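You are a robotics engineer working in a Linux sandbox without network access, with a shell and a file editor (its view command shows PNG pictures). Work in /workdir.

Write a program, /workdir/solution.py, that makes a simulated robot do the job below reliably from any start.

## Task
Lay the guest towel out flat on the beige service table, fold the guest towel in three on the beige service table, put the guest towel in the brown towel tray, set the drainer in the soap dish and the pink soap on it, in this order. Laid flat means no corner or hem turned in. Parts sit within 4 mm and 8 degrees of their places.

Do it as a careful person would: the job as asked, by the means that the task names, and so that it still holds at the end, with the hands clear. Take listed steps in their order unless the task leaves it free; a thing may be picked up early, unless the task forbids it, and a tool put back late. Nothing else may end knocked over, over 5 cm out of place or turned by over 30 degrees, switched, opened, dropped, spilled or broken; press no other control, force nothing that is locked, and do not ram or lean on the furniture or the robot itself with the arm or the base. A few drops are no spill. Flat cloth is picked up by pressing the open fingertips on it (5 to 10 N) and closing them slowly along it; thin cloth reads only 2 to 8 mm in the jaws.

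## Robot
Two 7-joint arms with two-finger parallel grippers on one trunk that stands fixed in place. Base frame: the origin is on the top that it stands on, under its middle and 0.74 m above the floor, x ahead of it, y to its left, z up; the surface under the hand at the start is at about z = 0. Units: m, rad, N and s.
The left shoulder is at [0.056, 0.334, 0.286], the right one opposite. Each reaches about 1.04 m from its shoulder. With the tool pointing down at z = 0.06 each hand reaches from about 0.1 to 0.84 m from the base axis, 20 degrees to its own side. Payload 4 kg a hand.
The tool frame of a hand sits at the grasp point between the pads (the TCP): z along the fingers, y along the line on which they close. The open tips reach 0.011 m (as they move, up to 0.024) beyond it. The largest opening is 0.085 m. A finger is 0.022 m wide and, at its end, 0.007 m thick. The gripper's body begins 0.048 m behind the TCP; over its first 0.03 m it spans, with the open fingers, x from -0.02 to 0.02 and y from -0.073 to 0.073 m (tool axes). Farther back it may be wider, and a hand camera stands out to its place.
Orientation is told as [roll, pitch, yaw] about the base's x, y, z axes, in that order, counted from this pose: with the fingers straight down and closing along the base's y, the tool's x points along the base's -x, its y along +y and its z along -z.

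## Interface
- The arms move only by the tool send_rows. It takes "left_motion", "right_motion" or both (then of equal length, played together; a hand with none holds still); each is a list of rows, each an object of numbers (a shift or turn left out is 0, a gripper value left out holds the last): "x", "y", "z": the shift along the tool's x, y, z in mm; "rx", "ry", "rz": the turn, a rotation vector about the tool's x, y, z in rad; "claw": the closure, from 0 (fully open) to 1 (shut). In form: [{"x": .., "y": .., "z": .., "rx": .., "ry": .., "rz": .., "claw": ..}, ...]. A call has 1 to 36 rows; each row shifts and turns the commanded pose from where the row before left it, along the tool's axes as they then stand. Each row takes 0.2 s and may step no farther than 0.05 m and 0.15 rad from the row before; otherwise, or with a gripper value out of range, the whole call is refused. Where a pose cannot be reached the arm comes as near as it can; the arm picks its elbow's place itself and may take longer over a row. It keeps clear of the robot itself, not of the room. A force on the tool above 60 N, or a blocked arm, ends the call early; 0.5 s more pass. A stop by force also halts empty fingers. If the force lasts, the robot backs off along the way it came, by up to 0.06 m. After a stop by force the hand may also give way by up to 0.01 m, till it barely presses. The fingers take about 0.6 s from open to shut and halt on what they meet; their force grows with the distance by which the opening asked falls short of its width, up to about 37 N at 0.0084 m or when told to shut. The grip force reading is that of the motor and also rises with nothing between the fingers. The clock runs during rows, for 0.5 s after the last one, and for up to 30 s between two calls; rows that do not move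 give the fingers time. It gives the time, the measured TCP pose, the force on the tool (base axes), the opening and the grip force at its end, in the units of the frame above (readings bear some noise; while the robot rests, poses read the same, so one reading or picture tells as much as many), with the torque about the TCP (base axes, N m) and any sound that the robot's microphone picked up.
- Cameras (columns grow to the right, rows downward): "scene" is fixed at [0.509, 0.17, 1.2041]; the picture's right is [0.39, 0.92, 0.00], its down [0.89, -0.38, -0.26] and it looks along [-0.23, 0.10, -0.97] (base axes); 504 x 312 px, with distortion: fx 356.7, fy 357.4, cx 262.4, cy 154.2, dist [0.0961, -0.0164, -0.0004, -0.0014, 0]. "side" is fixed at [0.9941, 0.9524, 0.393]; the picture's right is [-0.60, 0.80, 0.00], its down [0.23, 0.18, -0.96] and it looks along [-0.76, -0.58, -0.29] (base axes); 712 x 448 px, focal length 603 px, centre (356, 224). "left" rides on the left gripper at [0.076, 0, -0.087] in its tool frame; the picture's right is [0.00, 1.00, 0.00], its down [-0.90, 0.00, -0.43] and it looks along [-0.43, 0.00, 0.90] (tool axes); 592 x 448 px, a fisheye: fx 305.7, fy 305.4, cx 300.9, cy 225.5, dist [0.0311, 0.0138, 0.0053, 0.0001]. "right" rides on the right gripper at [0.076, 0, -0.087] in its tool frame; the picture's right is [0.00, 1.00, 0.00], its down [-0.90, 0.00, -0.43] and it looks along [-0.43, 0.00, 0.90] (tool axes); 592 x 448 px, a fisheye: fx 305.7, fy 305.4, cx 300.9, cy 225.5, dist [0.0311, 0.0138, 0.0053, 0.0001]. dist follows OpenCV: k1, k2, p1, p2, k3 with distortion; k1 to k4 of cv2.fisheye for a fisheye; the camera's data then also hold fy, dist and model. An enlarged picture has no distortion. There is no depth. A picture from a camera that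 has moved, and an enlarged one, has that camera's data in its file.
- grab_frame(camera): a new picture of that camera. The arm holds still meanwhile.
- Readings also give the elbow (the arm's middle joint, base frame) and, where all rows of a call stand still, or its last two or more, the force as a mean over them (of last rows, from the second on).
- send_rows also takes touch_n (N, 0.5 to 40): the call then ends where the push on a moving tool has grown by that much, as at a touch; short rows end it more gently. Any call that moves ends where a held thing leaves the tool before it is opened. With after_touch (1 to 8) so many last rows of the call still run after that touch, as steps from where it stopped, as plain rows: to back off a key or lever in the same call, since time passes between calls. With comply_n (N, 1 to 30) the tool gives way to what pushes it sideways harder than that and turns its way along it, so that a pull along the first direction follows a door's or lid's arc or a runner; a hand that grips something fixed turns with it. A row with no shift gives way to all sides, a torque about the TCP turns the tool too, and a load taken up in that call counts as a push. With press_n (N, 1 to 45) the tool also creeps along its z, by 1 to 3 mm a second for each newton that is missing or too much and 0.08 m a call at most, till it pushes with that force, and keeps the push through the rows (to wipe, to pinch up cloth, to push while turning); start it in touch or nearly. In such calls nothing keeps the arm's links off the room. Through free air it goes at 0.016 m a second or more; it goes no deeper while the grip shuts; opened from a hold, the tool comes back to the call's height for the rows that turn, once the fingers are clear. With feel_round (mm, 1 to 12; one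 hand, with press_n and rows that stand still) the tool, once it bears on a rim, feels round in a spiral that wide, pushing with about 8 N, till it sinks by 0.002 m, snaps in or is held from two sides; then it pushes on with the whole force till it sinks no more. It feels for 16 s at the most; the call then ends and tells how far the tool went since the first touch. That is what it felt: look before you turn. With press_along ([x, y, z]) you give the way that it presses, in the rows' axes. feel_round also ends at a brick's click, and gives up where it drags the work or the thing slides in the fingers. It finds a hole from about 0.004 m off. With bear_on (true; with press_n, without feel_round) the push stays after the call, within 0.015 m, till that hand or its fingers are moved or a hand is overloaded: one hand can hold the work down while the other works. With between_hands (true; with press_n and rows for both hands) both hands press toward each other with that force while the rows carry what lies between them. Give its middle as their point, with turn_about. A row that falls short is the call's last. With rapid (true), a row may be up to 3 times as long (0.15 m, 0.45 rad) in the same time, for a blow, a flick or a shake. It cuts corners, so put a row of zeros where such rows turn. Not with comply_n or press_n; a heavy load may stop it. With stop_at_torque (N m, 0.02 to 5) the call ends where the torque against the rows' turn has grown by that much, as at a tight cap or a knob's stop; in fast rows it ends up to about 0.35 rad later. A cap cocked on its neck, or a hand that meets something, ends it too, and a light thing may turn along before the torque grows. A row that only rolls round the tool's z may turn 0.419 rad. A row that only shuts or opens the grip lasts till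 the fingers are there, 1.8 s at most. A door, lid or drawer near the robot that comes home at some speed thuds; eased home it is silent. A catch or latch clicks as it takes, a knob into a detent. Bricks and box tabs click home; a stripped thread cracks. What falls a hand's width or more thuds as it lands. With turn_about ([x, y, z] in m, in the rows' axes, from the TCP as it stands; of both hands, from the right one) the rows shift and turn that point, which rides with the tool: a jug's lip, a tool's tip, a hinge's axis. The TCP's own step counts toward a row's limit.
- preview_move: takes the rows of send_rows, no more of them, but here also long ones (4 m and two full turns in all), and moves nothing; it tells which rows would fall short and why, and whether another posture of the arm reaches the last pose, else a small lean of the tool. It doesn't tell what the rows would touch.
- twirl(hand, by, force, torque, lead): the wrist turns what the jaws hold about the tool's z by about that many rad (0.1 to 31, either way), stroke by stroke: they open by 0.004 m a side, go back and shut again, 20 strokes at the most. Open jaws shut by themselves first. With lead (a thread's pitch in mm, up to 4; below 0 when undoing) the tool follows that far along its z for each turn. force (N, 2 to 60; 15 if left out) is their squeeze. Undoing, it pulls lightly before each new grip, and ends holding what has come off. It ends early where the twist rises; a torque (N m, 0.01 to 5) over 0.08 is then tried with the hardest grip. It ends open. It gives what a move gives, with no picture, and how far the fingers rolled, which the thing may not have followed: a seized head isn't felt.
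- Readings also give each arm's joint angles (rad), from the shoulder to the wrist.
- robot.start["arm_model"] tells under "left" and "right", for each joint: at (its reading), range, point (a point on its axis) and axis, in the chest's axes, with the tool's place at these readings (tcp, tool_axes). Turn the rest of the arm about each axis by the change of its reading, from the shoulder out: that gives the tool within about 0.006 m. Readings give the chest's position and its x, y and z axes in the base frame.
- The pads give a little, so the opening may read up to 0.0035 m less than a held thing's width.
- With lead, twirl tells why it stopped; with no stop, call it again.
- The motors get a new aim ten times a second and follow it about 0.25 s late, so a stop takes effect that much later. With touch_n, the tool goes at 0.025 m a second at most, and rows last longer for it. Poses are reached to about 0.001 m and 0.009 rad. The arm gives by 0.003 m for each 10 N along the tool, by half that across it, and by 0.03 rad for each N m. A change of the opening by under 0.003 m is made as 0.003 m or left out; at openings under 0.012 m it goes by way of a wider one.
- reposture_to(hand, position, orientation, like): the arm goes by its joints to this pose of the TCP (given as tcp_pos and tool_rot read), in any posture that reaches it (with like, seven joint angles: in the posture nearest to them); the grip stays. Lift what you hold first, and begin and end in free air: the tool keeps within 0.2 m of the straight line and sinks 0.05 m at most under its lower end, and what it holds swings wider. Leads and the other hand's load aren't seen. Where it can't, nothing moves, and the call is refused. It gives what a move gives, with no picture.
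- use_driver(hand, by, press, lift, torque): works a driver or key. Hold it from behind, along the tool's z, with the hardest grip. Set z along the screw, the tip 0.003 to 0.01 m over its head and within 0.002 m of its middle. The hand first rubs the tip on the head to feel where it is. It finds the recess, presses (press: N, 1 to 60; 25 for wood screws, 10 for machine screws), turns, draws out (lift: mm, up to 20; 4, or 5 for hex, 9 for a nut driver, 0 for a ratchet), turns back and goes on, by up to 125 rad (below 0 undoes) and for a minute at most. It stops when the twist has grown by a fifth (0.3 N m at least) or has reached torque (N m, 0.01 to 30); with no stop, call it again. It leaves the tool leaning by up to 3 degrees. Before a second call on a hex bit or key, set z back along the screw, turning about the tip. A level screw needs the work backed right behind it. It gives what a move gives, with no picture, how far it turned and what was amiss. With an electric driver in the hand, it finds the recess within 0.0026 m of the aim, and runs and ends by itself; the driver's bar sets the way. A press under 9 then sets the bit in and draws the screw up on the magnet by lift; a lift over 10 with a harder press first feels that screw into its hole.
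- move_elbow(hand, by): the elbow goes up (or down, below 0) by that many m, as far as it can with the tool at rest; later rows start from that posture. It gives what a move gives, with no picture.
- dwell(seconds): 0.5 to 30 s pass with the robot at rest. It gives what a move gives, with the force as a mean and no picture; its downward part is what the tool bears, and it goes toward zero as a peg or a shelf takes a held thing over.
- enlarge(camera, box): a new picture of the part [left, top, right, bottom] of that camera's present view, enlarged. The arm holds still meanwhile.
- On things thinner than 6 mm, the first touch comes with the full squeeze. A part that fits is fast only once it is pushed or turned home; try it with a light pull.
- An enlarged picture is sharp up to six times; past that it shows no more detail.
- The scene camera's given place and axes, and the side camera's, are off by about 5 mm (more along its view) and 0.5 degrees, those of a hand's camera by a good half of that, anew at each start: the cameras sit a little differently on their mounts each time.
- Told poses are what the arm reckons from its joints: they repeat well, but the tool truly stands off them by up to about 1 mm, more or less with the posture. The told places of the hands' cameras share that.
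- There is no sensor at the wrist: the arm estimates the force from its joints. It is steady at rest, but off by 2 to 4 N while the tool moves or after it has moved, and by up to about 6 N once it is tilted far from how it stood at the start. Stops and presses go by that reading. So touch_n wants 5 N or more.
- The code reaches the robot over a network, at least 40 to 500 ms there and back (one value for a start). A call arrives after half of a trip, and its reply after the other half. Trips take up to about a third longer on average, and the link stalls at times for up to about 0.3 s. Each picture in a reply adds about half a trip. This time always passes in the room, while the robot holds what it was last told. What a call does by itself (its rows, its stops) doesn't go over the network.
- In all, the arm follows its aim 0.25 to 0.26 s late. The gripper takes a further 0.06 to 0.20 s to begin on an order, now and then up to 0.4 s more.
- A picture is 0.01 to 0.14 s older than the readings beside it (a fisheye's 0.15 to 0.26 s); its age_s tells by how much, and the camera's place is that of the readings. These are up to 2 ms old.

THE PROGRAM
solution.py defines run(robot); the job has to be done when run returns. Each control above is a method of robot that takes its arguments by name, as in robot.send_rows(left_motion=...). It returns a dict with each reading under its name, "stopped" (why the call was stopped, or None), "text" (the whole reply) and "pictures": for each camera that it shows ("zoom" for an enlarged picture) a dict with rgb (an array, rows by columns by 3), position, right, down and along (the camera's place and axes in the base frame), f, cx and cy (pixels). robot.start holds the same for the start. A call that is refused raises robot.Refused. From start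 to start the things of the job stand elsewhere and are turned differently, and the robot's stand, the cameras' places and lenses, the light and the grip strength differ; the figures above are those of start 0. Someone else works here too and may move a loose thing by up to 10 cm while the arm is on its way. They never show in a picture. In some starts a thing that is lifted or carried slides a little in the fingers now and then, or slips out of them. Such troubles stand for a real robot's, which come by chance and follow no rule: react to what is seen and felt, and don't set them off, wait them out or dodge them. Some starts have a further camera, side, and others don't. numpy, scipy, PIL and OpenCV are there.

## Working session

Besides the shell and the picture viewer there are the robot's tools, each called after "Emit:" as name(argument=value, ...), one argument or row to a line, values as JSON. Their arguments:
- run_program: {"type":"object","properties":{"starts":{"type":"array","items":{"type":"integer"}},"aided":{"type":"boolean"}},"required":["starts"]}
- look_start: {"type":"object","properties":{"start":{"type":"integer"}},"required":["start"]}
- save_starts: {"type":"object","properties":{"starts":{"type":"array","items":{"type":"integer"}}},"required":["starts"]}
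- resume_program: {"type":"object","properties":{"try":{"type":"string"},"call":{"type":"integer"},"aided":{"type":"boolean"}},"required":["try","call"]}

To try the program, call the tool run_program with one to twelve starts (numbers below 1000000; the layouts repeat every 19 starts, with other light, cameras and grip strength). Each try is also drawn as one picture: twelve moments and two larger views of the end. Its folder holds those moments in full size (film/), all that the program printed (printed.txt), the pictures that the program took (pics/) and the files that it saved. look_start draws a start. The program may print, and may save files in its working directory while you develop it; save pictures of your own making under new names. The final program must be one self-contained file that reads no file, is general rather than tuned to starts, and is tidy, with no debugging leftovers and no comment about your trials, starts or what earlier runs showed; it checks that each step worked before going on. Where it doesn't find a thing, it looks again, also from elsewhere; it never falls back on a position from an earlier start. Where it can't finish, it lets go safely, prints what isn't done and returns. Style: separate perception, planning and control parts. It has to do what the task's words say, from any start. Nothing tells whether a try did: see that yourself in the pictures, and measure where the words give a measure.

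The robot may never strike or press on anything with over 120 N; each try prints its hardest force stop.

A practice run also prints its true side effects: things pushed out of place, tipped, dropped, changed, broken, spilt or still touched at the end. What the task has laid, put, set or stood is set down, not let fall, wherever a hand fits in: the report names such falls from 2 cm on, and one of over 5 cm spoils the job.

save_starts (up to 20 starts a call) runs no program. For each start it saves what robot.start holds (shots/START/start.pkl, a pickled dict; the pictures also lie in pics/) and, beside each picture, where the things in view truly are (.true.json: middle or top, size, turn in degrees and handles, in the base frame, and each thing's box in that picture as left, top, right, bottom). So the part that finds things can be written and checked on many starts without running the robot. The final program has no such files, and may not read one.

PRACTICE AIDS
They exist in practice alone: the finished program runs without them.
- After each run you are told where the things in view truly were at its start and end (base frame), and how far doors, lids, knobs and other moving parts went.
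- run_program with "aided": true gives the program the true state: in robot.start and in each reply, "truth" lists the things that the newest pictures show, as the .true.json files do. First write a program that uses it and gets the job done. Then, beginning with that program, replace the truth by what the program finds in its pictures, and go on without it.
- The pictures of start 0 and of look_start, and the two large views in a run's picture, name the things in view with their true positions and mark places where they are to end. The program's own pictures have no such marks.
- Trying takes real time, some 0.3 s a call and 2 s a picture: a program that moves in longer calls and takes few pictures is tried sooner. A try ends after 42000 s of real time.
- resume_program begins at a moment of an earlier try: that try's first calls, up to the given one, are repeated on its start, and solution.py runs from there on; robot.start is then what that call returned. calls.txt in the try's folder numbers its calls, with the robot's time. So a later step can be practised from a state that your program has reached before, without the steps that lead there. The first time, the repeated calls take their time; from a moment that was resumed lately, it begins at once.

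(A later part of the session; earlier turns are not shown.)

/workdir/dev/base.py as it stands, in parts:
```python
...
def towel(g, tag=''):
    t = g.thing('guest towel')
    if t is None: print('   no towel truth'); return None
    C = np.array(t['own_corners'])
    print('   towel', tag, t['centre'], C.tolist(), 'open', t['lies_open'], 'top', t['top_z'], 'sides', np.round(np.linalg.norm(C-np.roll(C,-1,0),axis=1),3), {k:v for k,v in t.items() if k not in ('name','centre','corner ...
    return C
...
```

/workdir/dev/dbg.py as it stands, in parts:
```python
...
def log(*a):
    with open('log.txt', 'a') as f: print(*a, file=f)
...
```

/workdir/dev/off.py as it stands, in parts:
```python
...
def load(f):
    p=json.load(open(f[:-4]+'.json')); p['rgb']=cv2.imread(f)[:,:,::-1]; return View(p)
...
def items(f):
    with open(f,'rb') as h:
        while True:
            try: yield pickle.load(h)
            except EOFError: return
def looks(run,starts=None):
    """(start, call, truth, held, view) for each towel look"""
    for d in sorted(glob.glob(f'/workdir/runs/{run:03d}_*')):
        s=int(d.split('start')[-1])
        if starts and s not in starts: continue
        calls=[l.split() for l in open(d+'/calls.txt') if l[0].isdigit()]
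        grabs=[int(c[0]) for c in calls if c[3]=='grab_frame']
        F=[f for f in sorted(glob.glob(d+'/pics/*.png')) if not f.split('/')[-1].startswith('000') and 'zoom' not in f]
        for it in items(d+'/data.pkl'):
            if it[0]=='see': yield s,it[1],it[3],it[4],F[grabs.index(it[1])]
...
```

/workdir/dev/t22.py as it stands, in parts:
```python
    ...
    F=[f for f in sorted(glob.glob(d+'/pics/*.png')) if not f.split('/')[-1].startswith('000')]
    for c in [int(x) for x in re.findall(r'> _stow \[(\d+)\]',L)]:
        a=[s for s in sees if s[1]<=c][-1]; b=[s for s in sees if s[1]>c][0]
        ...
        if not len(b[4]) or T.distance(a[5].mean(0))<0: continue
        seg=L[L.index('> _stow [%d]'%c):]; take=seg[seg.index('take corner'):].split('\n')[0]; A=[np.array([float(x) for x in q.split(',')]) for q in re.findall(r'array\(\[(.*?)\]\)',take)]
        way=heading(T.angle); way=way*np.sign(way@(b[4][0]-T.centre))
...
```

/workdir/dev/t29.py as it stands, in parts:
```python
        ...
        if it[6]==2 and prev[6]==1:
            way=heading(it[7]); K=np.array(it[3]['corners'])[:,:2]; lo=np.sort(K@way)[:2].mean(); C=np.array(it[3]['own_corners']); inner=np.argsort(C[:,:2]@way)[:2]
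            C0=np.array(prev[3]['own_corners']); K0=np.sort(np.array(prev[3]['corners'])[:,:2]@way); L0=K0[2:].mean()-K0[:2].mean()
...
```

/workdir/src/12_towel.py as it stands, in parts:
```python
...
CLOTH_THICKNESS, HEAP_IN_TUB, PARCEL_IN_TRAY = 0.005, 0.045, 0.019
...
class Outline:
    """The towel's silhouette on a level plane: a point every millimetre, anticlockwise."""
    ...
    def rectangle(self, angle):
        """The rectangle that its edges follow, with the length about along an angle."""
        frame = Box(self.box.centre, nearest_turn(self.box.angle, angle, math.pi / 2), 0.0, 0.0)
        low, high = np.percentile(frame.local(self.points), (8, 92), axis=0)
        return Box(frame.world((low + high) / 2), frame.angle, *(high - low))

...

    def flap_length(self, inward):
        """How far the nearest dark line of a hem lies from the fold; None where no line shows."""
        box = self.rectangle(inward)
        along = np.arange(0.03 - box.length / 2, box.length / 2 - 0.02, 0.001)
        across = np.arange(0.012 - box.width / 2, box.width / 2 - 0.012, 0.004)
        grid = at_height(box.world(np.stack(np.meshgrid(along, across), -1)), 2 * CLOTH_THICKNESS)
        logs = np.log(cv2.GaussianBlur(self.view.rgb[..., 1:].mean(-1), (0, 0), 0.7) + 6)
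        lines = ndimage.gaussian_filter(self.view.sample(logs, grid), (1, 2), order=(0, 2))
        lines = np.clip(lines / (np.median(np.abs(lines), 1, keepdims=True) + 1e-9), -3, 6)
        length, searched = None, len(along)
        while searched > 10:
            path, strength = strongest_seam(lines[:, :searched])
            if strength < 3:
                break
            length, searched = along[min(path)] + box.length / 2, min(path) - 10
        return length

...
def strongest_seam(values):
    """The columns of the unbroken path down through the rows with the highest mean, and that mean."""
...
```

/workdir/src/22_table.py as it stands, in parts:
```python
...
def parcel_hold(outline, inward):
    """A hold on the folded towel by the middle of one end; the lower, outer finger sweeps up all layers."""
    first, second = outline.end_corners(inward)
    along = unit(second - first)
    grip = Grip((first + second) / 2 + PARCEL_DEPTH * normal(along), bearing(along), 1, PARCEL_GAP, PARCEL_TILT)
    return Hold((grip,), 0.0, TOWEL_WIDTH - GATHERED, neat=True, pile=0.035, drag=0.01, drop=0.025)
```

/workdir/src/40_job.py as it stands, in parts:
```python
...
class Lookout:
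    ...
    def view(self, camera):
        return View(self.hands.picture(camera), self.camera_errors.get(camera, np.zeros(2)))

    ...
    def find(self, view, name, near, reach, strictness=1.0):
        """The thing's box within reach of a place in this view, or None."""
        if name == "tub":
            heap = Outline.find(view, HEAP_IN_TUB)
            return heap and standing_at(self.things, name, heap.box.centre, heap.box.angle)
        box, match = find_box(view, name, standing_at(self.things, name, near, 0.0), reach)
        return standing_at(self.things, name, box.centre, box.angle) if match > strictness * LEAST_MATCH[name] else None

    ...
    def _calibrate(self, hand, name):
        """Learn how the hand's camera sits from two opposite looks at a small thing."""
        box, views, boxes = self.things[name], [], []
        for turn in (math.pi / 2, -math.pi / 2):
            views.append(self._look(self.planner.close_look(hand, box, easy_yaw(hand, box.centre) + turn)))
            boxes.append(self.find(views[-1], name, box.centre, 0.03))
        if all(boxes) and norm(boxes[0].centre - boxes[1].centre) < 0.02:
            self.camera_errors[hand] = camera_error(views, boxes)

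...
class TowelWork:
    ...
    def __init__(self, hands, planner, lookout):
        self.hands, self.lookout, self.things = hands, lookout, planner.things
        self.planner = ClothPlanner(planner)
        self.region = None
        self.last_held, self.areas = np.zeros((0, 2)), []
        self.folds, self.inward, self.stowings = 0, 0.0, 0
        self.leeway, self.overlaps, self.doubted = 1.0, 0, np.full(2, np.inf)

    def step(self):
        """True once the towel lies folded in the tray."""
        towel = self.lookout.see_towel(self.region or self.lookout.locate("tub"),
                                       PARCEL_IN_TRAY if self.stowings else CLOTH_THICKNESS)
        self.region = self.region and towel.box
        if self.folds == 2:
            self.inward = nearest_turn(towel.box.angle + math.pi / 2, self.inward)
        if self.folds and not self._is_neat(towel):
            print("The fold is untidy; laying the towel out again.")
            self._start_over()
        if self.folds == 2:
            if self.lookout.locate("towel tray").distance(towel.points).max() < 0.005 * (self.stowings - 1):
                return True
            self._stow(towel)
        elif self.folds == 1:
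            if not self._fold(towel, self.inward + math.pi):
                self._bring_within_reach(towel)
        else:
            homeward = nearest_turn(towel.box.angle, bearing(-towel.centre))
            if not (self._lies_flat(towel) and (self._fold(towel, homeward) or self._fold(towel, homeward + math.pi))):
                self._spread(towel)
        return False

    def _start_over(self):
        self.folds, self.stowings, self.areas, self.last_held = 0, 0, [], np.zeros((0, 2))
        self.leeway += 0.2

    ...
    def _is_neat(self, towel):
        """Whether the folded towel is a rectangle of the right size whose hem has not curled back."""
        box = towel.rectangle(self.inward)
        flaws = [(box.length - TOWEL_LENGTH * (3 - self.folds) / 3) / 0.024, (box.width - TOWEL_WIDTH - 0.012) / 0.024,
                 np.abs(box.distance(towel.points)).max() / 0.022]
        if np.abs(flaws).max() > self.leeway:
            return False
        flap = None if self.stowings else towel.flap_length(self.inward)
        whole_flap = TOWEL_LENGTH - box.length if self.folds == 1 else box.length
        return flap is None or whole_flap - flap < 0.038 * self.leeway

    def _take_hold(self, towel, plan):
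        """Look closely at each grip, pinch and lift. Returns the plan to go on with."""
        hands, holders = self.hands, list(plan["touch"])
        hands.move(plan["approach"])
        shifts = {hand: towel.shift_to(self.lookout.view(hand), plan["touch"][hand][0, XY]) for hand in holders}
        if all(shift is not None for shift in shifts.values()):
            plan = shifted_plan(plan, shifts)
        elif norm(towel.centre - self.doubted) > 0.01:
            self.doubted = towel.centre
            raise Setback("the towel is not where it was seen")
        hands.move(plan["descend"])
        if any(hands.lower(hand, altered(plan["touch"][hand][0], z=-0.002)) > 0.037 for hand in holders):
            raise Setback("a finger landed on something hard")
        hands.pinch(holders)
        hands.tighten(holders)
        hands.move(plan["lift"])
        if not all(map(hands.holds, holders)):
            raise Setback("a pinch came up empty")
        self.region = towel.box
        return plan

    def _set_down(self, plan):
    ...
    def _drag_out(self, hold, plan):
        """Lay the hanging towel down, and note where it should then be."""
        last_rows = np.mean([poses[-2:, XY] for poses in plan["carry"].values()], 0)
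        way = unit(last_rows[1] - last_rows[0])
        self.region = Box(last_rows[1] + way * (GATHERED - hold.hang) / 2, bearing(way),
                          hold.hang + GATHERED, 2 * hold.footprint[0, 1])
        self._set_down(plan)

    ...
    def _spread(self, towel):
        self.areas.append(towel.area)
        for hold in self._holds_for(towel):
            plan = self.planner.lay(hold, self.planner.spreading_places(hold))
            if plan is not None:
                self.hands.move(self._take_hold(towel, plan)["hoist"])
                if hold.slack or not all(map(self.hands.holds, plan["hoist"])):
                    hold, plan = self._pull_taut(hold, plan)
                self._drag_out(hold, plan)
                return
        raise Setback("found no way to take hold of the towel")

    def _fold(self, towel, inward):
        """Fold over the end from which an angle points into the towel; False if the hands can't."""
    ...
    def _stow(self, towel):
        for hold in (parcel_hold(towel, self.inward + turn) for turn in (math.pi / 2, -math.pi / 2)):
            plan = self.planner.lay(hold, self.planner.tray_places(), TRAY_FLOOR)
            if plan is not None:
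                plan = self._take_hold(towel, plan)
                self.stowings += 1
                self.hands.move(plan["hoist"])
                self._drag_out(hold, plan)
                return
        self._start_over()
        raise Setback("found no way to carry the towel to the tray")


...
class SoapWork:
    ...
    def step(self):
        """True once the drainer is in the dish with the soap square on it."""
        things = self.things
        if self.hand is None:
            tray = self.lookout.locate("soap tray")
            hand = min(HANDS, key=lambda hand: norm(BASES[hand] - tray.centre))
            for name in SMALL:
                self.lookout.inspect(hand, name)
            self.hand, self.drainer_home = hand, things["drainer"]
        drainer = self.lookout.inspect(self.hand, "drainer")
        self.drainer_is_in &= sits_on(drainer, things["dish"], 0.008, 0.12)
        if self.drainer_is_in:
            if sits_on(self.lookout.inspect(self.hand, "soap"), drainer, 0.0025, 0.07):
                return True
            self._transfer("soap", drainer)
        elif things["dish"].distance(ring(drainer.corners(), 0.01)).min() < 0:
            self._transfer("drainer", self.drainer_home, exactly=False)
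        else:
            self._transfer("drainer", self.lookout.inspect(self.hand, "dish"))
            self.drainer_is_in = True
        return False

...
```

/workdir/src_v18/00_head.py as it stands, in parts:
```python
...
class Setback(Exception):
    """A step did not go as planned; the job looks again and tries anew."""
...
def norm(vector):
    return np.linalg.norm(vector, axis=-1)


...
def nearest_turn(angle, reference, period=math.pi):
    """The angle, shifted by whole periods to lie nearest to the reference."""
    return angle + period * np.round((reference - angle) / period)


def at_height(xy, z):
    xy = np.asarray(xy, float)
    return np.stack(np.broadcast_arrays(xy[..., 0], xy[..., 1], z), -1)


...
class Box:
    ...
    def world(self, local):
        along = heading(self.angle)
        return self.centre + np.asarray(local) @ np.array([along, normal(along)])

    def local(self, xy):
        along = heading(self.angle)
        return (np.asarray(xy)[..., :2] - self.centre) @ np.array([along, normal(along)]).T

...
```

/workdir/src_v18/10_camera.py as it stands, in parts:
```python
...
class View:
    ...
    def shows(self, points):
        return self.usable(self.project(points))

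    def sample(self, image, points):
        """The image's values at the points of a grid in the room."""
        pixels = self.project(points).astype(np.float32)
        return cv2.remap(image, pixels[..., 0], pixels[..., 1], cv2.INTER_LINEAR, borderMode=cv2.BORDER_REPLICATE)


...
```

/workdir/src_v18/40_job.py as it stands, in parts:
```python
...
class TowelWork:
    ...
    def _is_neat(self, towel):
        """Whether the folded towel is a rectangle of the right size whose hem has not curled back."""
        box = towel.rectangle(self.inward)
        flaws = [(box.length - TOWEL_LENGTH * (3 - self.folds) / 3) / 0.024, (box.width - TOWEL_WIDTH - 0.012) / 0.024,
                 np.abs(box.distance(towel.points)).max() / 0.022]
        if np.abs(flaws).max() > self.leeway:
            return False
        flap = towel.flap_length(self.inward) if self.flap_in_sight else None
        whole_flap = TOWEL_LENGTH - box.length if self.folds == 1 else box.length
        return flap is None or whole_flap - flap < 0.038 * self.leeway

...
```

```bash
cd /workdir; cat > dev/t32.py <<'E'
exec(open('/workdir/dev/off.py').read())
import re
for run in eval(sys.argv[1]):
  for d in sorted(glob.glob(f'/workdir/runs/{run:03d}_*')):
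    if not glob.glob(d+'/log.txt'): continue
    L=open(d+'/log.txt').read().split('\n')
    st=[l for l in L if 'STATE' in l]
    if not st: continue
    v=[np.array([float(x) for x in q.split(',')]) for q in re.findall(r'array\(\[(.*?)\]\)',st[-1])]
    fd=[l for l in L if re.search(r'find \[\d+\] drainer',l)]; fs=[l for l in L if re.search(r'find \[\d+\] soap h',l)]
    if not fd or not fs: continue
    def e(l): 
        m=re.search(r'err mm \[(.*?)\]',l); return np.array(m.group(1).split(),float) if m else np.zeros(2)
    meas=v[1]+e(fs[-1])-e(fd[-1])
    print(run,d[-2:],'drainer',v[0],'soap',v[1],'|%.1f| vs dish %.1f'%(norm(v[1]),norm(v[0]+v[1])),'measured',meas.round(1),'%.1f'%norm(meas),'errs',e(fs[-1]).round(1),e(fd[-1]).round(1), 'transfers',sum('> transfer soap' in l for l in L))
E
python3 dev/t32.py "[18,20,21,22]"; cat src/11_things.py
```

```text
18 38 drainer [ 0. -1.] soap [1. 0.] |1.0| vs dish 1.4 measured [ 0.  -0.3] 0.3 errs [ 0.3 -0.1] [1.3 0.3] transfers 2
18 39 drainer [-1.  0.] soap [2. 0.] |2.0| vs dish 1.0 measured [0.6 0.2] 0.6 errs [-0.7 -0.8] [ 0.7 -1. ] transfers 2
18 41 drainer [ 0. -1.] soap [-1.  0.] |1.0| vs dish 1.4 measured [-1.9 -0.3] 1.9 errs [-0.1 -0.8] [ 0.8 -0.4] transfers 1
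18 42 drainer [0. 0.] soap [0. 0.] |0.0| vs dish 0.0 measured [-0.4  0.7] 0.8 errs [-0. -0.] [ 0.3 -0.8] transfers 2
18 43 drainer [0. 1.] soap [0. 0.] |0.0| vs dish 1.0 measured [0.2 0.2] 0.3 errs [ 0.8 -0.1] [ 0.6 -0.3] transfers 1
18 44 drainer [0. 0.] soap [0. 0.] |0.0| vs dish 0.0 measured [0.1 0.9] 0.9 errs [-0.1  0.7] [-0.3 -0.1] transfers 1
18 45 drainer [-1. -2.] soap [-1.  0.] |1.0| vs dish 2.8 measured [-1.  -0.1] 1.0 errs [-0.2  0.4] [-0.2  0.5] transfers 1
18 46 drainer [-1.  0.] soap [1. 0.] |1.0| vs dish 0.0 measured [-0.3  0.6] 0.6 errs [-0.8 -0.4] [ 0.6 -1. ] transfers 2
18 47 drainer [1. 1.] soap [1. 1.] |1.4| vs dish 2.8 measured [0.6 2.4] 2.4 errs [0.4 1.3] [ 0.8 -0.1] transfers 1
18 48 drainer [0. 0.] soap [0. 0.] |0.0| vs dish 0.0 measured [0.4 0.6] 0.7 errs [0.6 0.1] [ 0.2 -0.5] transfers 1
18 49 drainer [-1.  0.] soap [-1. -1.] |1.4| vs dish 2.2 measured [-1.   0.4] 1.1 errs [0.5 0.6] [ 0.5 -0.9] transfers 1
20 50 drainer [0. 0.] soap [1. 0.] |1.0| vs dish 1.0 measured [0.6 0. ] 0.6 errs [-0.2 -0.2] [ 0.2 -0.2] transfers 1
20 51 drainer [ 0. -1.] soap [ 0. -1.] |1.0| vs dish 2.0 measured [ 0.8 -0.8] 1.1 errs [-0.3 -1.1] [-1.1 -1.3] transfers 1
20 52 drainer [0. 1.] soap [-1. -1.] |1.4| vs dish 1.0 measured [-1.2 -0. ] 1.2 errs [-0.1  0.3] [ 0.2 -0.7] transfers 1
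20 53 drainer [0. 0.] soap [1. 0.] |1.0| vs dish 1.0 measured [ 0.  -0.1] 0.1 errs [-0.5 -0.5] [ 0.5 -0.4] transfers 1
20 54 drainer [ 0. -1.] soap [ 1. -1.] |1.4| vs dish 2.2 measured [1.8 0.1] 1.8 errs [ 1.6 -0.3] [ 0.8 -1.5] transfers 1
20 55 drainer [0. 0.] soap [ 0. -1.] |1.0| vs dish 1.0 measured [1.1 0.3] 1.1 errs [-0.7  0.6] [-1.8 -0.7] transfers 1
20 56 drainer [-1. -2.] soap [0. 2.] |2.0| vs dish 1.0 measured [-1.  1.] 1.4 errs [0.4 0.2] [1.4 1.2] transfers 1
20 57 drainer [-1.  1.] soap [-1.  0.] |1.0| vs dish 2.2 measured [-1.2  0.6] 1.3 errs [-0.1  0.2] [ 0.1 -0.4] transfers 1
20 58 drainer [ 0. -1.] soap [ 0. -1.] |1.0| vs dish 2.0 measured [-0.1 -0.9] 0.9 errs [ 0.1 -0. ] [ 0.2 -0.1] transfers 1
20 59 drainer [-1.  0.] soap [0. 0.] |0.0| vs dish 1.0 measured [-0.5  0.9] 1.0 errs [-0.6  1.1] [-0.   0.2] transfers 1
20 65 drainer [0. 1.] soap [-1. -1.] |1.4| vs dish 1.0 measured [0.7 0.5] 0.8 errs [1.5 0.6] [-0.2 -0.9] transfers 1
20 67 drainer [ 0. -1.] soap [1. 0.] |1.0| vs dish 1.4 measured [1.4 0.2] 1.4 errs [ 0.1 -0. ] [-0.3 -0.2] transfers 1
22 60 drainer [-1.  0.] soap [-2.  1.] |2.2| vs dish 3.2 measured [-1.9  1.3] 2.3 errs [ 0.7 -0.2] [ 0.6 -0.5] transfers 1
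22 61 drainer [ 0. -1.] soap [-1.  1.] |1.4| vs dish 1.0 measured [-1.   0.5] 1.1 errs [-0.1 -0.5] [-0.2  0.1] transfers 1
22 62 drainer [0. 0.] soap [ 2. -2.] |2.8| vs dish 2.8 measured [ 1.6 -1.6] 2.3 errs [-0.5  0.5] [-0.1  0.1] transfers 2
22 63 drainer [0. 0.] soap [ 2. -1.] |2.2| vs dish 2.2 measured [ 2.1 -0.5] 2.2 errs [0.7 0.6] [0.6 0.1] transfers 1
22 64 drainer [ 0. -1.] soap [ 0. -1.] |1.0| vs dish 2.0 measured [ 0.2 -0.4] 0.5 errs [-0.2 -0.3] [-0.4 -0.9] transfers 2
22 66 drainer [1. 0.] soap [1. 0.] |1.0| vs dish 2.0 measured [1.2 0.3] 1.2 errs [ 0.1 -0.2] [-0.1 -0.5] transfers 1
22 68 drainer [ 0. -1.] soap [1. 0.] |1.0| vs dish 1.4 measured [0.6 0.3] 0.7 errs [-1.2  0.3] [-0.8  0.1] transfers 1
22 69 drainer [0. 0.] soap [-1.  0.] |1.0| vs dish 1.0 measured [-0.7  0.7] 1.0 errs [ 0.  -0.6] [-0.3 -1.3] transfers 1
22 71 drainer [-1. -2.] soap [-1.  0.] |1.0| vs dish 2.8 measured [-0.7 -0.4] 0.8 errs [ 0.  -0.3] [-0.3  0.1] transfers 1
22 75 drainer [ 0. -1.] soap [1. 0.] |1.0| vs dish 1.4 measured [0.8 0.1] 0.8 errs [-0.2  0. ] [ 0.1 -0.1] transfers 1
22 76 drainer [0. 1.] soap [ 0. -1.] |1.0| vs dish 0.0 measured [0.  0.6] 0.6 errs [0.2 1.2] [ 0.2 -0.5] transfers 1
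22 84 drainer [-1.  1.] soap [1. 1.] |1.4| vs dish 2.0 measured [0.7 1.4] 1.5 errs [0.1 0.7] [0.4 0.3] transfers 1


# ======================================================================================
# Perception: the rigid things
# ======================================================================================

# Hue and least strength of each colour, in the plane of log red and log blue over green,
# counted from the colour of the table top.
COLOURS = {"wood": (-1.08, 0.14), "pink": (0.25, 0.08), "brown": (-0.15, 0.04), "blue": (2.3, 0.09),
           "teal": (3.0, 0.15)}
ROUNDING = {"soap": 0.004}
LEAST_MATCH = {"towel tray": 0.45, "soap tray": 0.4, "dish": 0.52, "drainer": 0.42, "soap": 0.45}


def ramp(value, low, high):
    return np.clip((value - low) / (high - low), 0, 1)


def chroma(logs):
    return logs[..., [0, 2]] - logs[..., [1]]


def evidence(logs, name):
    """For each pixel, from 1 where it looks like the thing to -1 where like its ground; 0 can't tell."""
    red = logs[..., 0]
    tint = chroma(logs) - np.median(chroma(logs)[red >= np.median(red)], 0)
    glare = ramp(red, red.max() - 0.2, red.max() - 0.1)

    def like(colour):
        hue, least = COLOURS[colour]
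        return ramp(tint @ heading(hue) - 0.8 * np.abs(tint @ normal(heading(hue))), least / 2, 1.5 * least)

    blue, wood, pink = like("blue") * (1 - glare), like("wood"), like("pink")
    chance = {"towel tray": np.maximum(like("brown"), 0.5 * like("teal")),
              "soap tray": blue,
              "dish": (1 - blue) * (1 - 0.6 * wood),
              "drainer": np.maximum(wood, 0.5 * pink),
              "soap": np.maximum(pink, 0.75 * glare * (1 - wood))}[name]
    return ((2 * chance - 1) * (logs.max(-1) > np.median(red) - 1.6)).astype(np.float32)


def rough_place(view, signs, shape, reach):
    """The best match of a box's border within reach of where the shape stands, and its score."""
    cell, band = shape.width / 24, shape.width / 8
    half = math.ceil(norm(shape.corners(band)[0] - shape.centre) / cell)
    patch = cell * np.moveaxis(np.mgrid[-half:half + 1, -half:half + 1], 0, -1)
    count = half + math.ceil(reach / cell)
    cells = at_height(shape.centre + cell * np.moveaxis(np.mgrid[-count:count + 1, -count:count + 1], 0, -1), shape.top)
    plan = view.sample(signs, cells) * view.shows(cells)
    matches = []
    for angle in np.arange(0, math.pi, math.pi / 45):
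        distance = replace(shape, centre=np.zeros(2), angle=angle).distance(patch)
        inner, outer = (distance < 0) & (distance > -band), (distance > 0) & (distance < band)
        scores = cv2.matchTemplate(plan, (inner / inner.sum() - outer / outer.sum()).astype(np.float32), cv2.TM_CCORR)
        row, column = np.unravel_index(scores.argmax(), scores.shape)
        matches.append((replace(shape, centre=cells[row + half, column + half, XY], angle=angle), scores.max() / 2))
    return max(matches, key=lambda match: match[1])


def border_steps(view, image, box, name, blur):
    """How much each of the image's channels falls across the box's silhouette, all along it."""
    corners, offsets, rounding = box.corners(), np.linspace(-2.2, 2.2, 10), ROUNDING.get(name, 0.0)
    sides = np.roll(corners, -1, 0) - corners
    outward = -normal(unit(sides))
    facing = ((view.place[XY] - corners) * outward).sum(-1) > 0
    z = box.top - np.where(facing, SIZES[name][2] - rounding, rounding)
    along = corners + np.linspace(0.1, 0.9, 25)[:, None, None] * sides
    points = at_height(along + blur * offsets[:, None, None, None] * outward, z).reshape(len(offsets), -1, 3)
    weights = -offsets * np.exp(-offsets ** 2 / 2)
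    steps = np.tensordot(2 * weights / np.abs(weights).sum(), np.atleast_3d(view.sample(image, points)), 1)
    return steps * view.shows(points).all(0)[:, None]


def best_nearby(box, rate, step):
    """The box, shifted, turned and scaled a little so that it rates best.

    The scale takes up the error of the camera's told place along its view.
    """
    def nudged(steps):
        turn, growth = 2 * step * steps[2:] / box.length
        scale = 1 + 0.06 * math.tanh(growth / 0.06)
        return Box(box.centre + step * steps[:2], box.angle + turn, scale * box.length, scale * box.width, box.top)

    options = {"initial_simplex": np.vstack([np.zeros(4), np.eye(4)]), "xatol": 0.02}
    best = optimize.minimize(lambda steps: -rate(nudged(steps)), np.zeros(4), method="Nelder-Mead", options=options)
    return nudged(best.x)


def find_box(view, name, shape, reach):
    """The thing's box within reach of where the shape stands, and from 0 to 1 how well it matches."""
    logs = np.log(cv2.GaussianBlur(view.rgb, (0, 0), 0.8) + 6)
    signs, colours = evidence(logs, name), np.ascontiguousarray(chroma(logs))
    box, _ = rough_place(view, signs, shape, reach)
    wide, fine = box.width / 14, max(0.0015, 1.5 * norm(view.place - at_height(box.centre, box.top)) / view.focal[0])

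    def match(box):
        return border_steps(view, signs, box, name, wide).mean() / 2

    box = best_nearby(box, match, wide)
    box = best_nearby(box, lambda box: np.tanh(norm(border_steps(view, colours, box, name, fine)) / 0.5).mean(), fine)
    return box, match(box)


def standing_at(things, name, centre, angle):
    """A thing's box at a place, as high as it stands on what is there."""
    floors = {"soap tray": TRAY_FLOOR, "towel tray": TRAY_FLOOR} if name in SMALL else {}
    if name in SMALL[1:] and "dish" in things:
        floors["dish"] = things["dish"].top - DISH_DEPTH
    if name == "soap" and "drainer" in things:
        floors["drainer"] = things["drainer"].top
    floor = max((z for below, z in floors.items() if things[below].distance(centre) < 0), default=0.0)
    return Box(centre, angle, *SIZES[name][:2], floor + SIZES[name][2])


def sits_on(box, base, shift, turn):
    return norm(box.centre - base.centre) < shift and abs(nearest_turn(box.angle - base.angle, 0.0)) < turn
```

```bash
cd /workdir; cp -r src src_v22; python3 - <<'E'
import re
p='src/40_job.py'; s=open(p).read()
s=s.replace("""        self.leeway, self.overlaps, self.doubted = 1.0, 0, np.full(2, np.inf)
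""","""        self.leeway, self.overlaps, self.doubted, self.stuck = 1.0, 0, np.full(2, np.inf), False
""")
s=s.replace("""            print("The fold is untidy; laying the towel out again.")
            self._start_over()
""","""            print("The fold is untidy; laying the towel out again.")
            self.leeway += 0.2
            self._start_over()
""")
s=s.replace("""np.zeros((0, 2))
        self.leeway += 0.2

""","""np.zeros((0, 2))

    def _no_way(self, what):
        \"\"\"The setback for a missing plan: try once more from the rest posture, then lay the towel out anew.\"\"\"
        if self.stuck:
            self._start_over()
        self.stuck = not self.stuck
        return Setback("found no way to " + what)

""")
s=s.replace("""        flap = None if self.stowings else towel.flap_length(self.inward)
""","""        flap = towel.flap_length(self.inward)
""")
s=s.replace("""        self.region = towel.box
        return plan
""","""        self.region, self.stuck = towel.box, False
        return plan
""")
s=s.replace("""            self._start_over()
            raise Setback("found no way to make the second fold")
""","""            raise self._no_way("make the second fold")
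""")
s=s.replace("""        for hold in (parcel_hold(towel, self.inward + turn) for turn in (math.pi / 2, -math.pi / 2)):
            plan""","""        for turn in (math.pi / 2, -math.pi / 2):
            hold = parcel_hold(towel, self.inward + turn)
            plan""")
s=s.replace("""                self._drag_out(hold, plan)
                return
        self._start_over()
        raise Setback("found no way to carry the towel to the tray")
""","""                self._drag_out(hold, plan)
                self.inward = self.region.angle + math.pi - turn
                return
        raise self._no_way("carry the towel to the tray")
""")
s=s.replace("drainer, 0.0025, 0.07)","drainer, 0.002, 0.07)")
open(p,'w').write(s)
E
diff src_v22/40_job.py src/40_job.py
cat > dev/t33.py <<'E'
exec(open('/workdir/dev/off.py').read())
import re
def seams(o,inward,lo,z):
    box=o.rectangle(inward)
    along=np.arange(lo-box.length/2,box.length/2-0.02,0.001); across=np.arange(0.012-box.width/2,box.width/2-0.012,0.004)
    grid=at_height(box.world(np.stack(np.meshgrid(along,across),-1)),z)
    logs=np.log(cv2.GaussianBlur(o.view.rgb[...,1:].mean(-1),(0,0),0.7)+6)
    lines=ndimage.gaussian_filter(o.view.sample(logs,grid),(1,2),order=(0,2))
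    lines=np.clip(lines/(np.median(np.abs(lines),1,keepdims=True)+1e-9),-3,6)
    n=int((box.length-0.038-lo)*1000)
    path,st=strongest_seam(lines[:,:n]); return f'{st:.1f}@{along[min(path)]+box.length/2:.3f}-{along[max(path)]+box.length/2:.3f}'
for run in eval(sys.argv[1]):
  for d in sorted(glob.glob(f'/workdir/runs/{run:03d}_*')):
    L=open(d+'/log.txt').read(); its=list(items(d+'/data.pkl')); sees=[i for i in its if i[0]=='see']
    calls=[l.split() for l in open(d+'/calls.txt') if l[0].isdigit()]; grabs=[int(c[0]) for c in calls if c[3]=='grab_frame']
    F=[f for f in sorted(glob.glob(d+'/pics/*.png')) if not f.split('/')[-1].startswith('000')]
    inw=None;prev=None
    for c in [int(x) for x in re.findall(r'> _stow \[(\d+)\]',L)]:
        a=[s for s in sees if s[1]<=c][-1]; b=[s for s in sees if s[1]>c][0]
        if not len(b[4]) or b[6]!=2: continue
        seg=L[L.index('> _stow [%d]'%c):]; take=seg[seg.index('take corner'):].split('\n')[0]; A=[np.array([float(x) for x in q.split(',')]) for q in re.findall(r'array\(\[(.*?)\]\)',take)]
        if prev!=a[1]: inw=a[7]
        inw=inw+A[1][3]-A[0][3]; prev=b[1]
        o=Outline.find(load(F[grabs.index(b[1])]),0.019); inw=nearest_turn(o.box.angle+math.pi/2,inw)
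        C=np.array(b[3].get('own_corners',np.zeros((4,3)))); r=o.rectangle(inw)
        print(run,d[-2:],b[1],'L %.3f'%r.length,'corners',np.sort(r.local(C)[:,0]+r.length/2).round(3),seams(o,inw,0.03,0.01),seams(o,inw,0.03,0.024),'|',seams(o,inw,0.04,0.024))
E
python3 dev/t33.py "[18,20,21,22]"
```

```text
109c109
<         self.leeway, self.overlaps, self.doubted = 1.0, 0, np.full(2, np.inf)
---
>         self.leeway, self.overlaps, self.doubted, self.stuck = 1.0, 0, np.full(2, np.inf), False
119a120
>             self.leeway += 0.2
136c137,143
<         self.leeway += 0.2
---
> 
>     def _no_way(self, what):
>         """The setback for a missing plan: try once more from the rest posture, then lay the towel out anew."""
>         if self.stuck:
>             self._start_over()
>         self.stuck = not self.stuck
>         return Setback("found no way to " + what)
152c159
<         flap = None if self.stowings else towel.flap_length(self.inward)
---
>         flap = towel.flap_length(self.inward)
174c181
<         self.region = towel.box
---
>         self.region, self.stuck = towel.box, False
257,258c264
<             self._start_over()
<             raise Setback("found no way to make the second fold")
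---
>             raise self._no_way("make the second fold")
264c270,271
<         for hold in (parcel_hold(towel, self.inward + turn) for turn in (math.pi / 2, -math.pi / 2)):
---
>         for turn in (math.pi / 2, -math.pi / 2):
>             hold = parcel_hold(towel, self.inward + turn)
270a278
>                 self.inward = self.region.angle + math.pi - turn
272,273c280
<         self._start_over()
<         raise Setback("found no way to carry the towel to the tray")
---
>         raise self._no_way("carry the towel to the tray")
300c307
<             if sits_on(self.lookout.inspect(self.hand, "soap"), drainer, 0.0025, 0.07):
---
>             if sits_on(self.lookout.inspect(self.hand, "soap"), drainer, 0.002, 0.07):
18 38 321 L 0.150 corners [0.024 0.034 0.127 0.146] 2.5@0.031-0.037 2.3@0.038-0.042 | 2.7@0.040-0.043
18 38 335 L 0.152 corners [0.018 0.033 0.127 0.148] 2.9@0.030-0.042 2.3@0.030-0.045 | 2.9@0.040-0.045
18 39 168 L 0.155 corners [0.025 0.027 0.134 0.136] 1.8@0.030-0.041 2.1@0.030-0.042 | 1.5@0.040-0.054
18 40 105 L 0.153 corners [0.02  0.026 0.143 0.147] 1.6@0.040-0.067 1.6@0.044-0.070 | 1.5@0.044-0.070
18 40 119 L 0.153 corners [0.028 0.033 0.13  0.149] 2.1@0.087-0.100 2.2@0.090-0.102 | 2.1@0.090-0.102
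18 40 135 L 0.150 corners [0.02  0.031 0.13  0.14 ] 1.4@0.055-0.077 1.4@0.058-0.079 | 1.3@0.058-0.077
18 40 151 L 0.148 corners [0.018 0.031 0.131 0.143] 1.3@0.084-0.106 1.3@0.088-0.106 | 1.3@0.088-0.106
18 40 165 L 0.159 corners [0.041 0.048 0.153 0.168] 1.7@0.074-0.095 1.8@0.078-0.102 | 1.6@0.078-0.102
18 40 181 L 0.163 corners [0.049 0.051 0.161 0.169] 2.3@0.110-0.124 2.1@0.112-0.122 | 2.1@0.112-0.122
18 40 197 L 0.143 corners [0.023 0.05  0.124 0.156] 1.7@0.085-0.099 1.7@0.087-0.100 | 1.6@0.087-0.100
18 40 211 L 0.142 corners [0.031 0.057 0.122 0.148] 1.6@0.035-0.051 1.5@0.040-0.055 | 1.8@0.040-0.054
18 40 323 L 0.163 corners [0.03  0.076 0.147 0.158] 2.5@0.064-0.087 2.6@0.067-0.088 | 2.5@0.067-0.089
18 40 339 L 0.172 corners [0.044 0.063 0.146 0.172] 0.5@0.097-0.133 0.6@0.099-0.133 | 0.6@0.099-0.133
18 40 353 L 0.166 corners [0.064 0.067 0.146 0.148] 3.5@0.042-0.052 3.5@0.045-0.056 | 3.6@0.046-0.056
18 41 273 L 0.157 corners [0.029 0.035 0.141 0.146] 2.5@0.042-0.066 2.5@0.046-0.069 | 2.4@0.046-0.065
18 41 287 L 0.159 corners [0.031 0.038 0.14  0.142] 2.6@0.036-0.053 2.7@0.040-0.056 | 2.7@0.045-0.056
18 42 403 L 0.151 corners [0.016 0.022 0.108 0.134] 2.7@0.056-0.069 2.7@0.060-0.072 | 2.6@0.060-0.072
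18 42 417 L 0.148 corners [0.013 0.026 0.132 0.133] 2.6@0.053-0.065 2.4@0.056-0.068 | 2.5@0.056-0.068
18 43 233 L 0.161 corners [0.026 0.056 0.161 0.164] 2.0@0.078-0.086 2.0@0.074-0.089 | 1.9@0.074-0.089
18 43 249 L 0.227 corners [0.009 0.066 0.164 0.232] 1.7@0.030-0.035 1.6@0.030-0.036 | 1.2@0.064-0.088
18 43 428 L 0.147 corners [0.011 0.024 0.112 0.119] 1.4@0.053-0.073 1.5@0.056-0.075 | 1.4@0.056-0.072
18 43 442 L 0.136 corners [0.026 0.041 0.098 0.121] 1.4@0.063-0.070 1.4@0.066-0.075 | 1.8@0.040-0.049
18 43 456 L 0.135 corners [0.03  0.042 0.089 0.12 ] 1.4@0.030-0.037 1.4@0.076-0.081 | 1.3@0.076-0.081
18 44 143 L 0.150 corners [0.013 0.02  0.132 0.136] 2.2@0.060-0.089 2.1@0.063-0.091 | 1.9@0.064-0.091
18 44 157 L 0.151 corners [0.016 0.026 0.13  0.146] 2.6@0.055-0.077 2.5@0.058-0.079 | 2.3@0.058-0.079
18 45 271 L 0.141 corners [0.008 0.026 0.09  0.092] 5.4@0.078-0.087 5.3@0.080-0.088 | 5.2@0.080-0.088
18 46 269 L 0.151 corners [0.012 0.02  0.123 0.126] 2.3@0.078-0.092 2.5@0.077-0.094 | 2.4@0.077-0.094
18 46 283 L 0.148 corners [0.008 0.019 0.123 0.133] 2.5@0.059-0.085 2.7@0.084-0.089 | 2.6@0.083-0.090
18 47 145 L 0.165 corners [0.031 0.041 0.146 0.161] 2.4@0.037-0.043 2.3@0.039-0.047 | 2.4@0.042-0.060
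18 47 331 L 0.155 corners [0.02  0.025 0.137 0.138] 2.1@0.030-0.055 1.9@0.040-0.065 | 1.9@0.046-0.065
18 48 161 L 0.150 corners [0.024 0.03  0.136 0.14 ] 1.4@0.030-0.047 1.6@0.030-0.044 | 1.9@0.040-0.052
18 49 173 L 0.158 corners [0.032 0.04  0.125 0.14 ] 1.8@0.062-0.092 1.9@0.066-0.093 | 1.7@0.066-0.094
18 49 187 L 0.159 corners [0.036 0.041 0.129 0.142] 1.8@0.060-0.088 1.9@0.063-0.089 | 1.8@0.082-0.101
20 50 187 L 0.157 corners [0.043 0.051 0.159 0.16 ] 2.4@0.108-0.118 2.2@0.105-0.115 | 2.2@0.105-0.115
20 51 155 L 0.148 corners [0.028 0.03  0.128 0.148] 3.3@0.043-0.056 3.3@0.047-0.059 | 3.4@0.047-0.059
20 51 169 L 0.177 corners [0.018 0.028 0.144 0.165] 3.0@0.080-0.091 3.0@0.082-0.093 | 2.9@0.082-0.093
20 51 251 L 0.151 corners [0.018 0.026 0.139 0.15 ] 2.1@0.046-0.058 2.0@0.048-0.060 | 1.9@0.048-0.061
20 52 117 L 0.157 corners [0.033 0.041 0.152 0.156] 2.2@0.078-0.086 2.1@0.080-0.095 | 2.0@0.080-0.094
20 53 101 L 0.153 corners [0.017 0.029 0.143 0.15 ] 2.5@0.054-0.077 2.3@0.057-0.080 | 2.3@0.058-0.079
20 54 168 L 0.168 corners [0.04  0.056 0.17  0.171] 1.5@0.087-0.101 1.6@0.090-0.103 | 1.6@0.090-0.103
20 55 208 L 0.153 corners [0.026 0.029 0.142 0.153] 1.9@0.086-0.105 1.8@0.088-0.107 | 1.7@0.088-0.107
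20 55 224 L 0.152 corners [0.027 0.029 0.143 0.15 ] 1.9@0.086-0.109 1.8@0.088-0.110 | 1.7@0.088-0.110
20 56 246 L 0.176 corners [0.065 0.085 0.175 0.181] 2.3@0.052-0.059 2.3@0.057-0.063 | 2.3@0.057-0.063
20 56 326 L 0.169 corners [0.034 0.068 0.172 0.174] 2.0@0.092-0.115 2.1@0.095-0.117 | 2.0@0.095-0.117
20 57 379 L 0.152 corners [0.017 0.026 0.139 0.149] 0.9@0.086-0.099 1.0@0.087-0.099 | 1.0@0.087-0.099
20 58 121 L 0.153 corners [0.02  0.029 0.135 0.145] 1.8@0.031-0.050 1.7@0.031-0.054 | 1.9@0.040-0.054
20 59 123 L 0.152 corners [0.01  0.033 0.142 0.144] 1.9@0.076-0.093 1.9@0.078-0.094 | 1.8@0.078-0.094
20 65 205 L 0.148 corners [0.011 0.021 0.131 0.144] 2.2@0.030-0.050 2.6@0.030-0.034 | 2.1@0.040-0.053
20 67 163 L 0.162 corners [0.042 0.047 0.157 0.166] 2.1@0.066-0.072 2.3@0.088-0.097 | 2.2@0.088-0.097Traceback (most recent call last):
  File "/workdir/dev/t33.py", line 24, in <module>
    o=Outline.find(load(F[grabs.index(b[1])]),0.019); inw=nearest_turn(o.box.angle+math.pi/2,inw)
                          ~~~~~~~~~~~^^^^^^
ValueError: 16 is not in list
```

```bash
cd /workdir; python3 dev/t33.py "[22]"; cat dev/t21.py | head -30
```

```text
22 60 173 L 0.151 corners [0.013 0.024 0.139 0.148] 1.9@0.068-0.079 2.0@0.071-0.081 | 1.8@0.071-0.081
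22 61 111 L 0.152 corners [0.012 0.022 0.138 0.145] 2.2@0.055-0.078 2.2@0.059-0.081 | 2.0@0.059-0.081
22 62 215 L 0.146 corners [0.015 0.021 0.143 0.149] 2.3@0.030-0.038 1.9@0.084-0.090 | 1.9@0.084-0.090
22 63 220 L 0.153 corners [0.011 0.015 0.144 0.145] 2.3@0.030-0.040 1.5@0.031-0.044 | 1.8@0.040-0.056
22 64 127 L 0.152 corners [0.019 0.022 0.138 0.148] 2.8@0.065-0.072 2.8@0.068-0.075 | 2.7@0.068-0.075
22 66 195 L 0.150 corners [0.009 0.015 0.134 0.138] 1.7@0.038-0.052 1.6@0.042-0.056 | 1.7@0.042-0.055
22 68 109 L 0.155 corners [0.03  0.034 0.144 0.153] 1.5@0.067-0.086 1.7@0.069-0.088 | 1.7@0.069-0.088
22 69 269 L 0.151 corners [0.034 0.034 0.051 0.079] 5.3@0.094-0.107 5.4@0.095-0.107 | 5.3@0.095-0.107
22 71 129 L 0.148 corners [0.021 0.023 0.145 0.151] 1.6@0.089-0.102 1.6@0.092-0.104 | 1.5@0.092-0.104
22 75 137 L 0.154 corners [0.023 0.034 0.152 0.154] 1.8@0.091-0.110 1.8@0.093-0.111 | 1.7@0.093-0.111
22 76 109 L 0.152 corners [0.024 0.03  0.158 0.159] 2.3@0.036-0.046 2.3@0.040-0.050 | 2.4@0.040-0.050
22 84 105 L 0.151 corners [0.017 0.028 0.139 0.152] 3.2@0.030-0.035 2.9@0.030-0.039 | 3.4@0.040-0.040
exec(open('/workdir/dev/off.py').read())
import re
def seams(self, inward):
    box = self.rectangle(inward)
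    along = np.arange(0.03 - box.length / 2, box.length / 2 - 0.02, 0.001)
    across = np.arange(0.012 - box.width / 2, box.width / 2 - 0.012, 0.004)
    grid = at_height(box.world(np.stack(np.meshgrid(along, across), -1)), 2 * CLOTH_THICKNESS)
    logs = np.log(cv2.GaussianBlur(self.view.rgb[..., 1:].mean(-1), (0, 0), 0.7) + 6)
    lines = ndimage.gaussian_filter(self.view.sample(logs, grid), (1, 2), order=(0, 2))
    V=np.clip(lines / (np.median(np.abs(lines), 1, keepdims=True) + 1e-9), -3, 6)
    path, strength = strongest_seam(V); out=[(round(along[min(path)]+box.length/2,3),round(strength,1))]
    if min(path)>25: path, strength = strongest_seam(V[:,:min(path)-10]); out.append((round(along[min(path)]+box.length/2,3),round(strength,1)))
    return np.array(out).tolist()
for run in eval(sys.argv[1]):
 for d in sorted(glob.glob(f'/workdir/runs/{run:03d}_*')):
    calls=[l.split() for l in open(d+'/calls.txt') if l[0].isdigit()]; grabs=[int(c[0]) for c in calls if c[3]=='grab_frame']
    F=[f for f in sorted(glob.glob(d+'/pics/*.png')) if not f.split('/')[-1].startswith('000')]
    prev=0; L=open(d+'/log.txt').read()
    for it in items(d+'/data.pkl'):
        if it[0]!='see': continue
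        if it[6]==prev+1:
            v=load(F[grabs.index(it[1])]); o=Outline.find(v,0.005); b=o.rectangle(it[7])
            seg=L[:L.index('\n[%d] '%it[1])]; take=seg[seg.rindex('take corner'):]; A=[np.array([float(x) for x in a.split(',')]) for a in re.findall(r'array\(\[(.*?)\]\)',take.split('\n')[0])]
            way=heading(it[7]); lifted=re.findall(r'lifted (.*)',take)[0]
            print(run,d.split('start')[-1],it[1],'f',it[6],'L %.3f'%b.length,seams(o,it[7]),o.flap_length(it[7]),'tilt',np.array([-A[k][4:6]@way for k in (1,3)]).round(2),'side',np.array([A[k][4:6]@normal(way) for k in (1,3)]).round(2),lifted)
        prev=it[6]
```

```bash
cd /workdir; python3 - <<'E'
p='src/40_job.py'; s=open(p).read()
s=s.replace("flap = towel.flap_length(self.inward)\n","flap = towel.flap_length(self.inward, contrast=4.0 if self.stowings else 3.0)\n")
open(p,'w').write(s)
p='src/12_towel.py'; s=open(p).read()
s=s.replace('''    def flap_length(self, inward):
        """How far the nearest dark line of a hem lies from the fold; None where no line shows."""''','''    def flap_length(self, inward, contrast):
        """How far the nearest dark line of a hem lies from the fold; None where none has that contrast."""''')
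s=s.replace("np.meshgrid(along, across), -1)), 2 * CLOTH_THICKNESS)","np.meshgrid(along, across), -1)), self.z + CLOTH_THICKNESS)")
s=s.replace("if strength < 3:","if strength < contrast:")
open(p,'w').write(s)
E
sed -i 's/towel.flap_length(self.inward)/towel.flap_length(self.inward, 4.0 if self.stowings else 3.0)/' dev/dbg.py
cat build.sh; ./build.sh; python3 -m pyflakes solution.py 2>&1 | head; awk 'length>120' solution.py | wc -l; wc -l solution.py; cat src/10_camera.py; grep -n "#" solution.py | grep -v "=====" 
```

```text
#!/bin/bash
cd /workdir; cat src/*.py "$@" > solution.py; python3 -m py_compile solution.py && wc -l solution.py
1809 solution.py
python3.13: No module named pyflakes
0
1809 solution.py


# ======================================================================================
# Perception: cameras
# ======================================================================================

def clear_of_fingers(x, y):
    """Whether a hand camera's picture point, in focal lengths, is clear of the open fingers."""
    finger = (np.abs(x) > 0.30) & (y > 0.10 + 0.7 * np.maximum(np.abs(x) - 0.47, 0))
    return ~finger & (y < 0.5)


class View:
    """A picture with the geometry of its camera."""

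    def __init__(self, picture, error=(0.0, 0.0)):
        self.rgb = np.asarray(picture["rgb"])[..., :3].astype(np.float32)
        left, _, right = np.linalg.svd(np.array([picture[k] for k in ("right", "down", "along")], float))
        self.axes = left @ right
        self.place = np.array(picture["position"], float) - error @ self.axes[:2]
        self.focal = np.array([picture["f"], picture.get("fy") or picture["f"]], float)
        self.centre = np.array([picture["cx"], picture["cy"]], float)
        self.size = np.array(self.rgb.shape[1::-1])
        self.fisheye = picture.get("model") == "fisheye"
        self.bend = np.zeros(5) if picture.get("dist") is None else np.array(picture["dist"], float)

    def _distort(self, flat):
        square = np.minimum((flat ** 2).sum(-1, keepdims=True), 3.0)
        if self.fisheye:
            return flat * np.polyval([*self.bend[3::-1], 1], square)
        k1, k2, p1, p2, k3 = self.bend
        skew = np.array([p2, p1])
        return flat * (np.polyval([k3, k2, k1, 1], square) + 2 * (flat @ skew)[..., None]) + square * skew

    def project(self, points):
        local = (np.asarray(points) - self.place) @ self.axes.T
        if self.fisheye:
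            flat = unit(local[..., :2]) * np.arctan2(norm(local[..., :2]), local[..., 2])[..., None]
        else:
            flat = local[..., :2] / np.maximum(local[..., 2:], 1e-6)
        return self._distort(flat) * self.focal + self.centre

    def on_plane(self, pixels, z):
        """Where the pixels' rays meet the level plane at that height."""
        flat = seen = (np.asarray(pixels, float) - self.centre) / self.focal
        for _ in range(12):
            flat = flat + 0.8 * (seen - self._distort(flat))
        if self.fisheye:
            flat = unit(flat) * np.tan(np.minimum(norm(flat), 1.5))[..., None]
        rays = at_height(flat, 1.0) @ self.axes
        return self.place[XY] + rays[..., XY] * ((z - self.place[Z]) / np.minimum(rays[..., Z], -0.05))[..., None]

    def usable(self, pixels, border=3):
        inside = ((pixels >= border) & (pixels <= self.size - 1 - border)).all(-1)
        flat = (pixels - self.centre) / self.focal
        return inside & clear_of_fingers(flat[..., 0], flat[..., 1]) if self.fisheye else inside

    def shows(self, points):
        return self.usable(self.project(points))

    def sample(self, image, points):
        """The image's values at the points of a grid in the room."""
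        pixels = self.project(points).astype(np.float32)
        return cv2.remap(image, pixels[..., 0], pixels[..., 1], cv2.INTER_LINEAR, borderMode=cv2.BORDER_REPLICATE)


def camera_error(views, boxes):
    """How far a camera's told place is off, to its right and down, from two looks at one box."""
    slides = []
    for view, box in zip(views, boxes):
        sight = at_height(box.centre, box.top) - view.place
        slides.append(view.axes[:2, XY] - np.outer(view.axes[:2, Z], sight[XY] / sight[Z]))
    return np.linalg.solve((slides[0] - slides[1]).T, boxes[0].centre - boxes[1].centre)
22:# Length, width and height of the things.
41:# Geometry
44:# A hand's pose is a vector: the place of its shut fingertips, yaw, lean and the gap between the
45:# pads. The lean is the level direction in which the fingers point, scaled by their tilt.
161:# Perception: cameras
234:# Perception: the rigid things
237:# Hue and least strength of each colour, in the plane of log red and log blue over green,
238:# counted from the colour of the table top.
350:# Perception: the towel
524:# Planning: the robot's body
531:# Balls that cover a hand (from the TCP): x, y, share of the gap added to y, z and radius.
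544:# Balls that cover the arms' columns and the leaning pole between them: x, y, z and radius.
714:# Planning: where the towel can lie, and where to take hold of it
913:# Planning: hand paths
1242:# Control
1388:# The job: looking about
1481:# The job: the towel
1668:# The job: the drainer and the soap
1736:# The job as a whole
```

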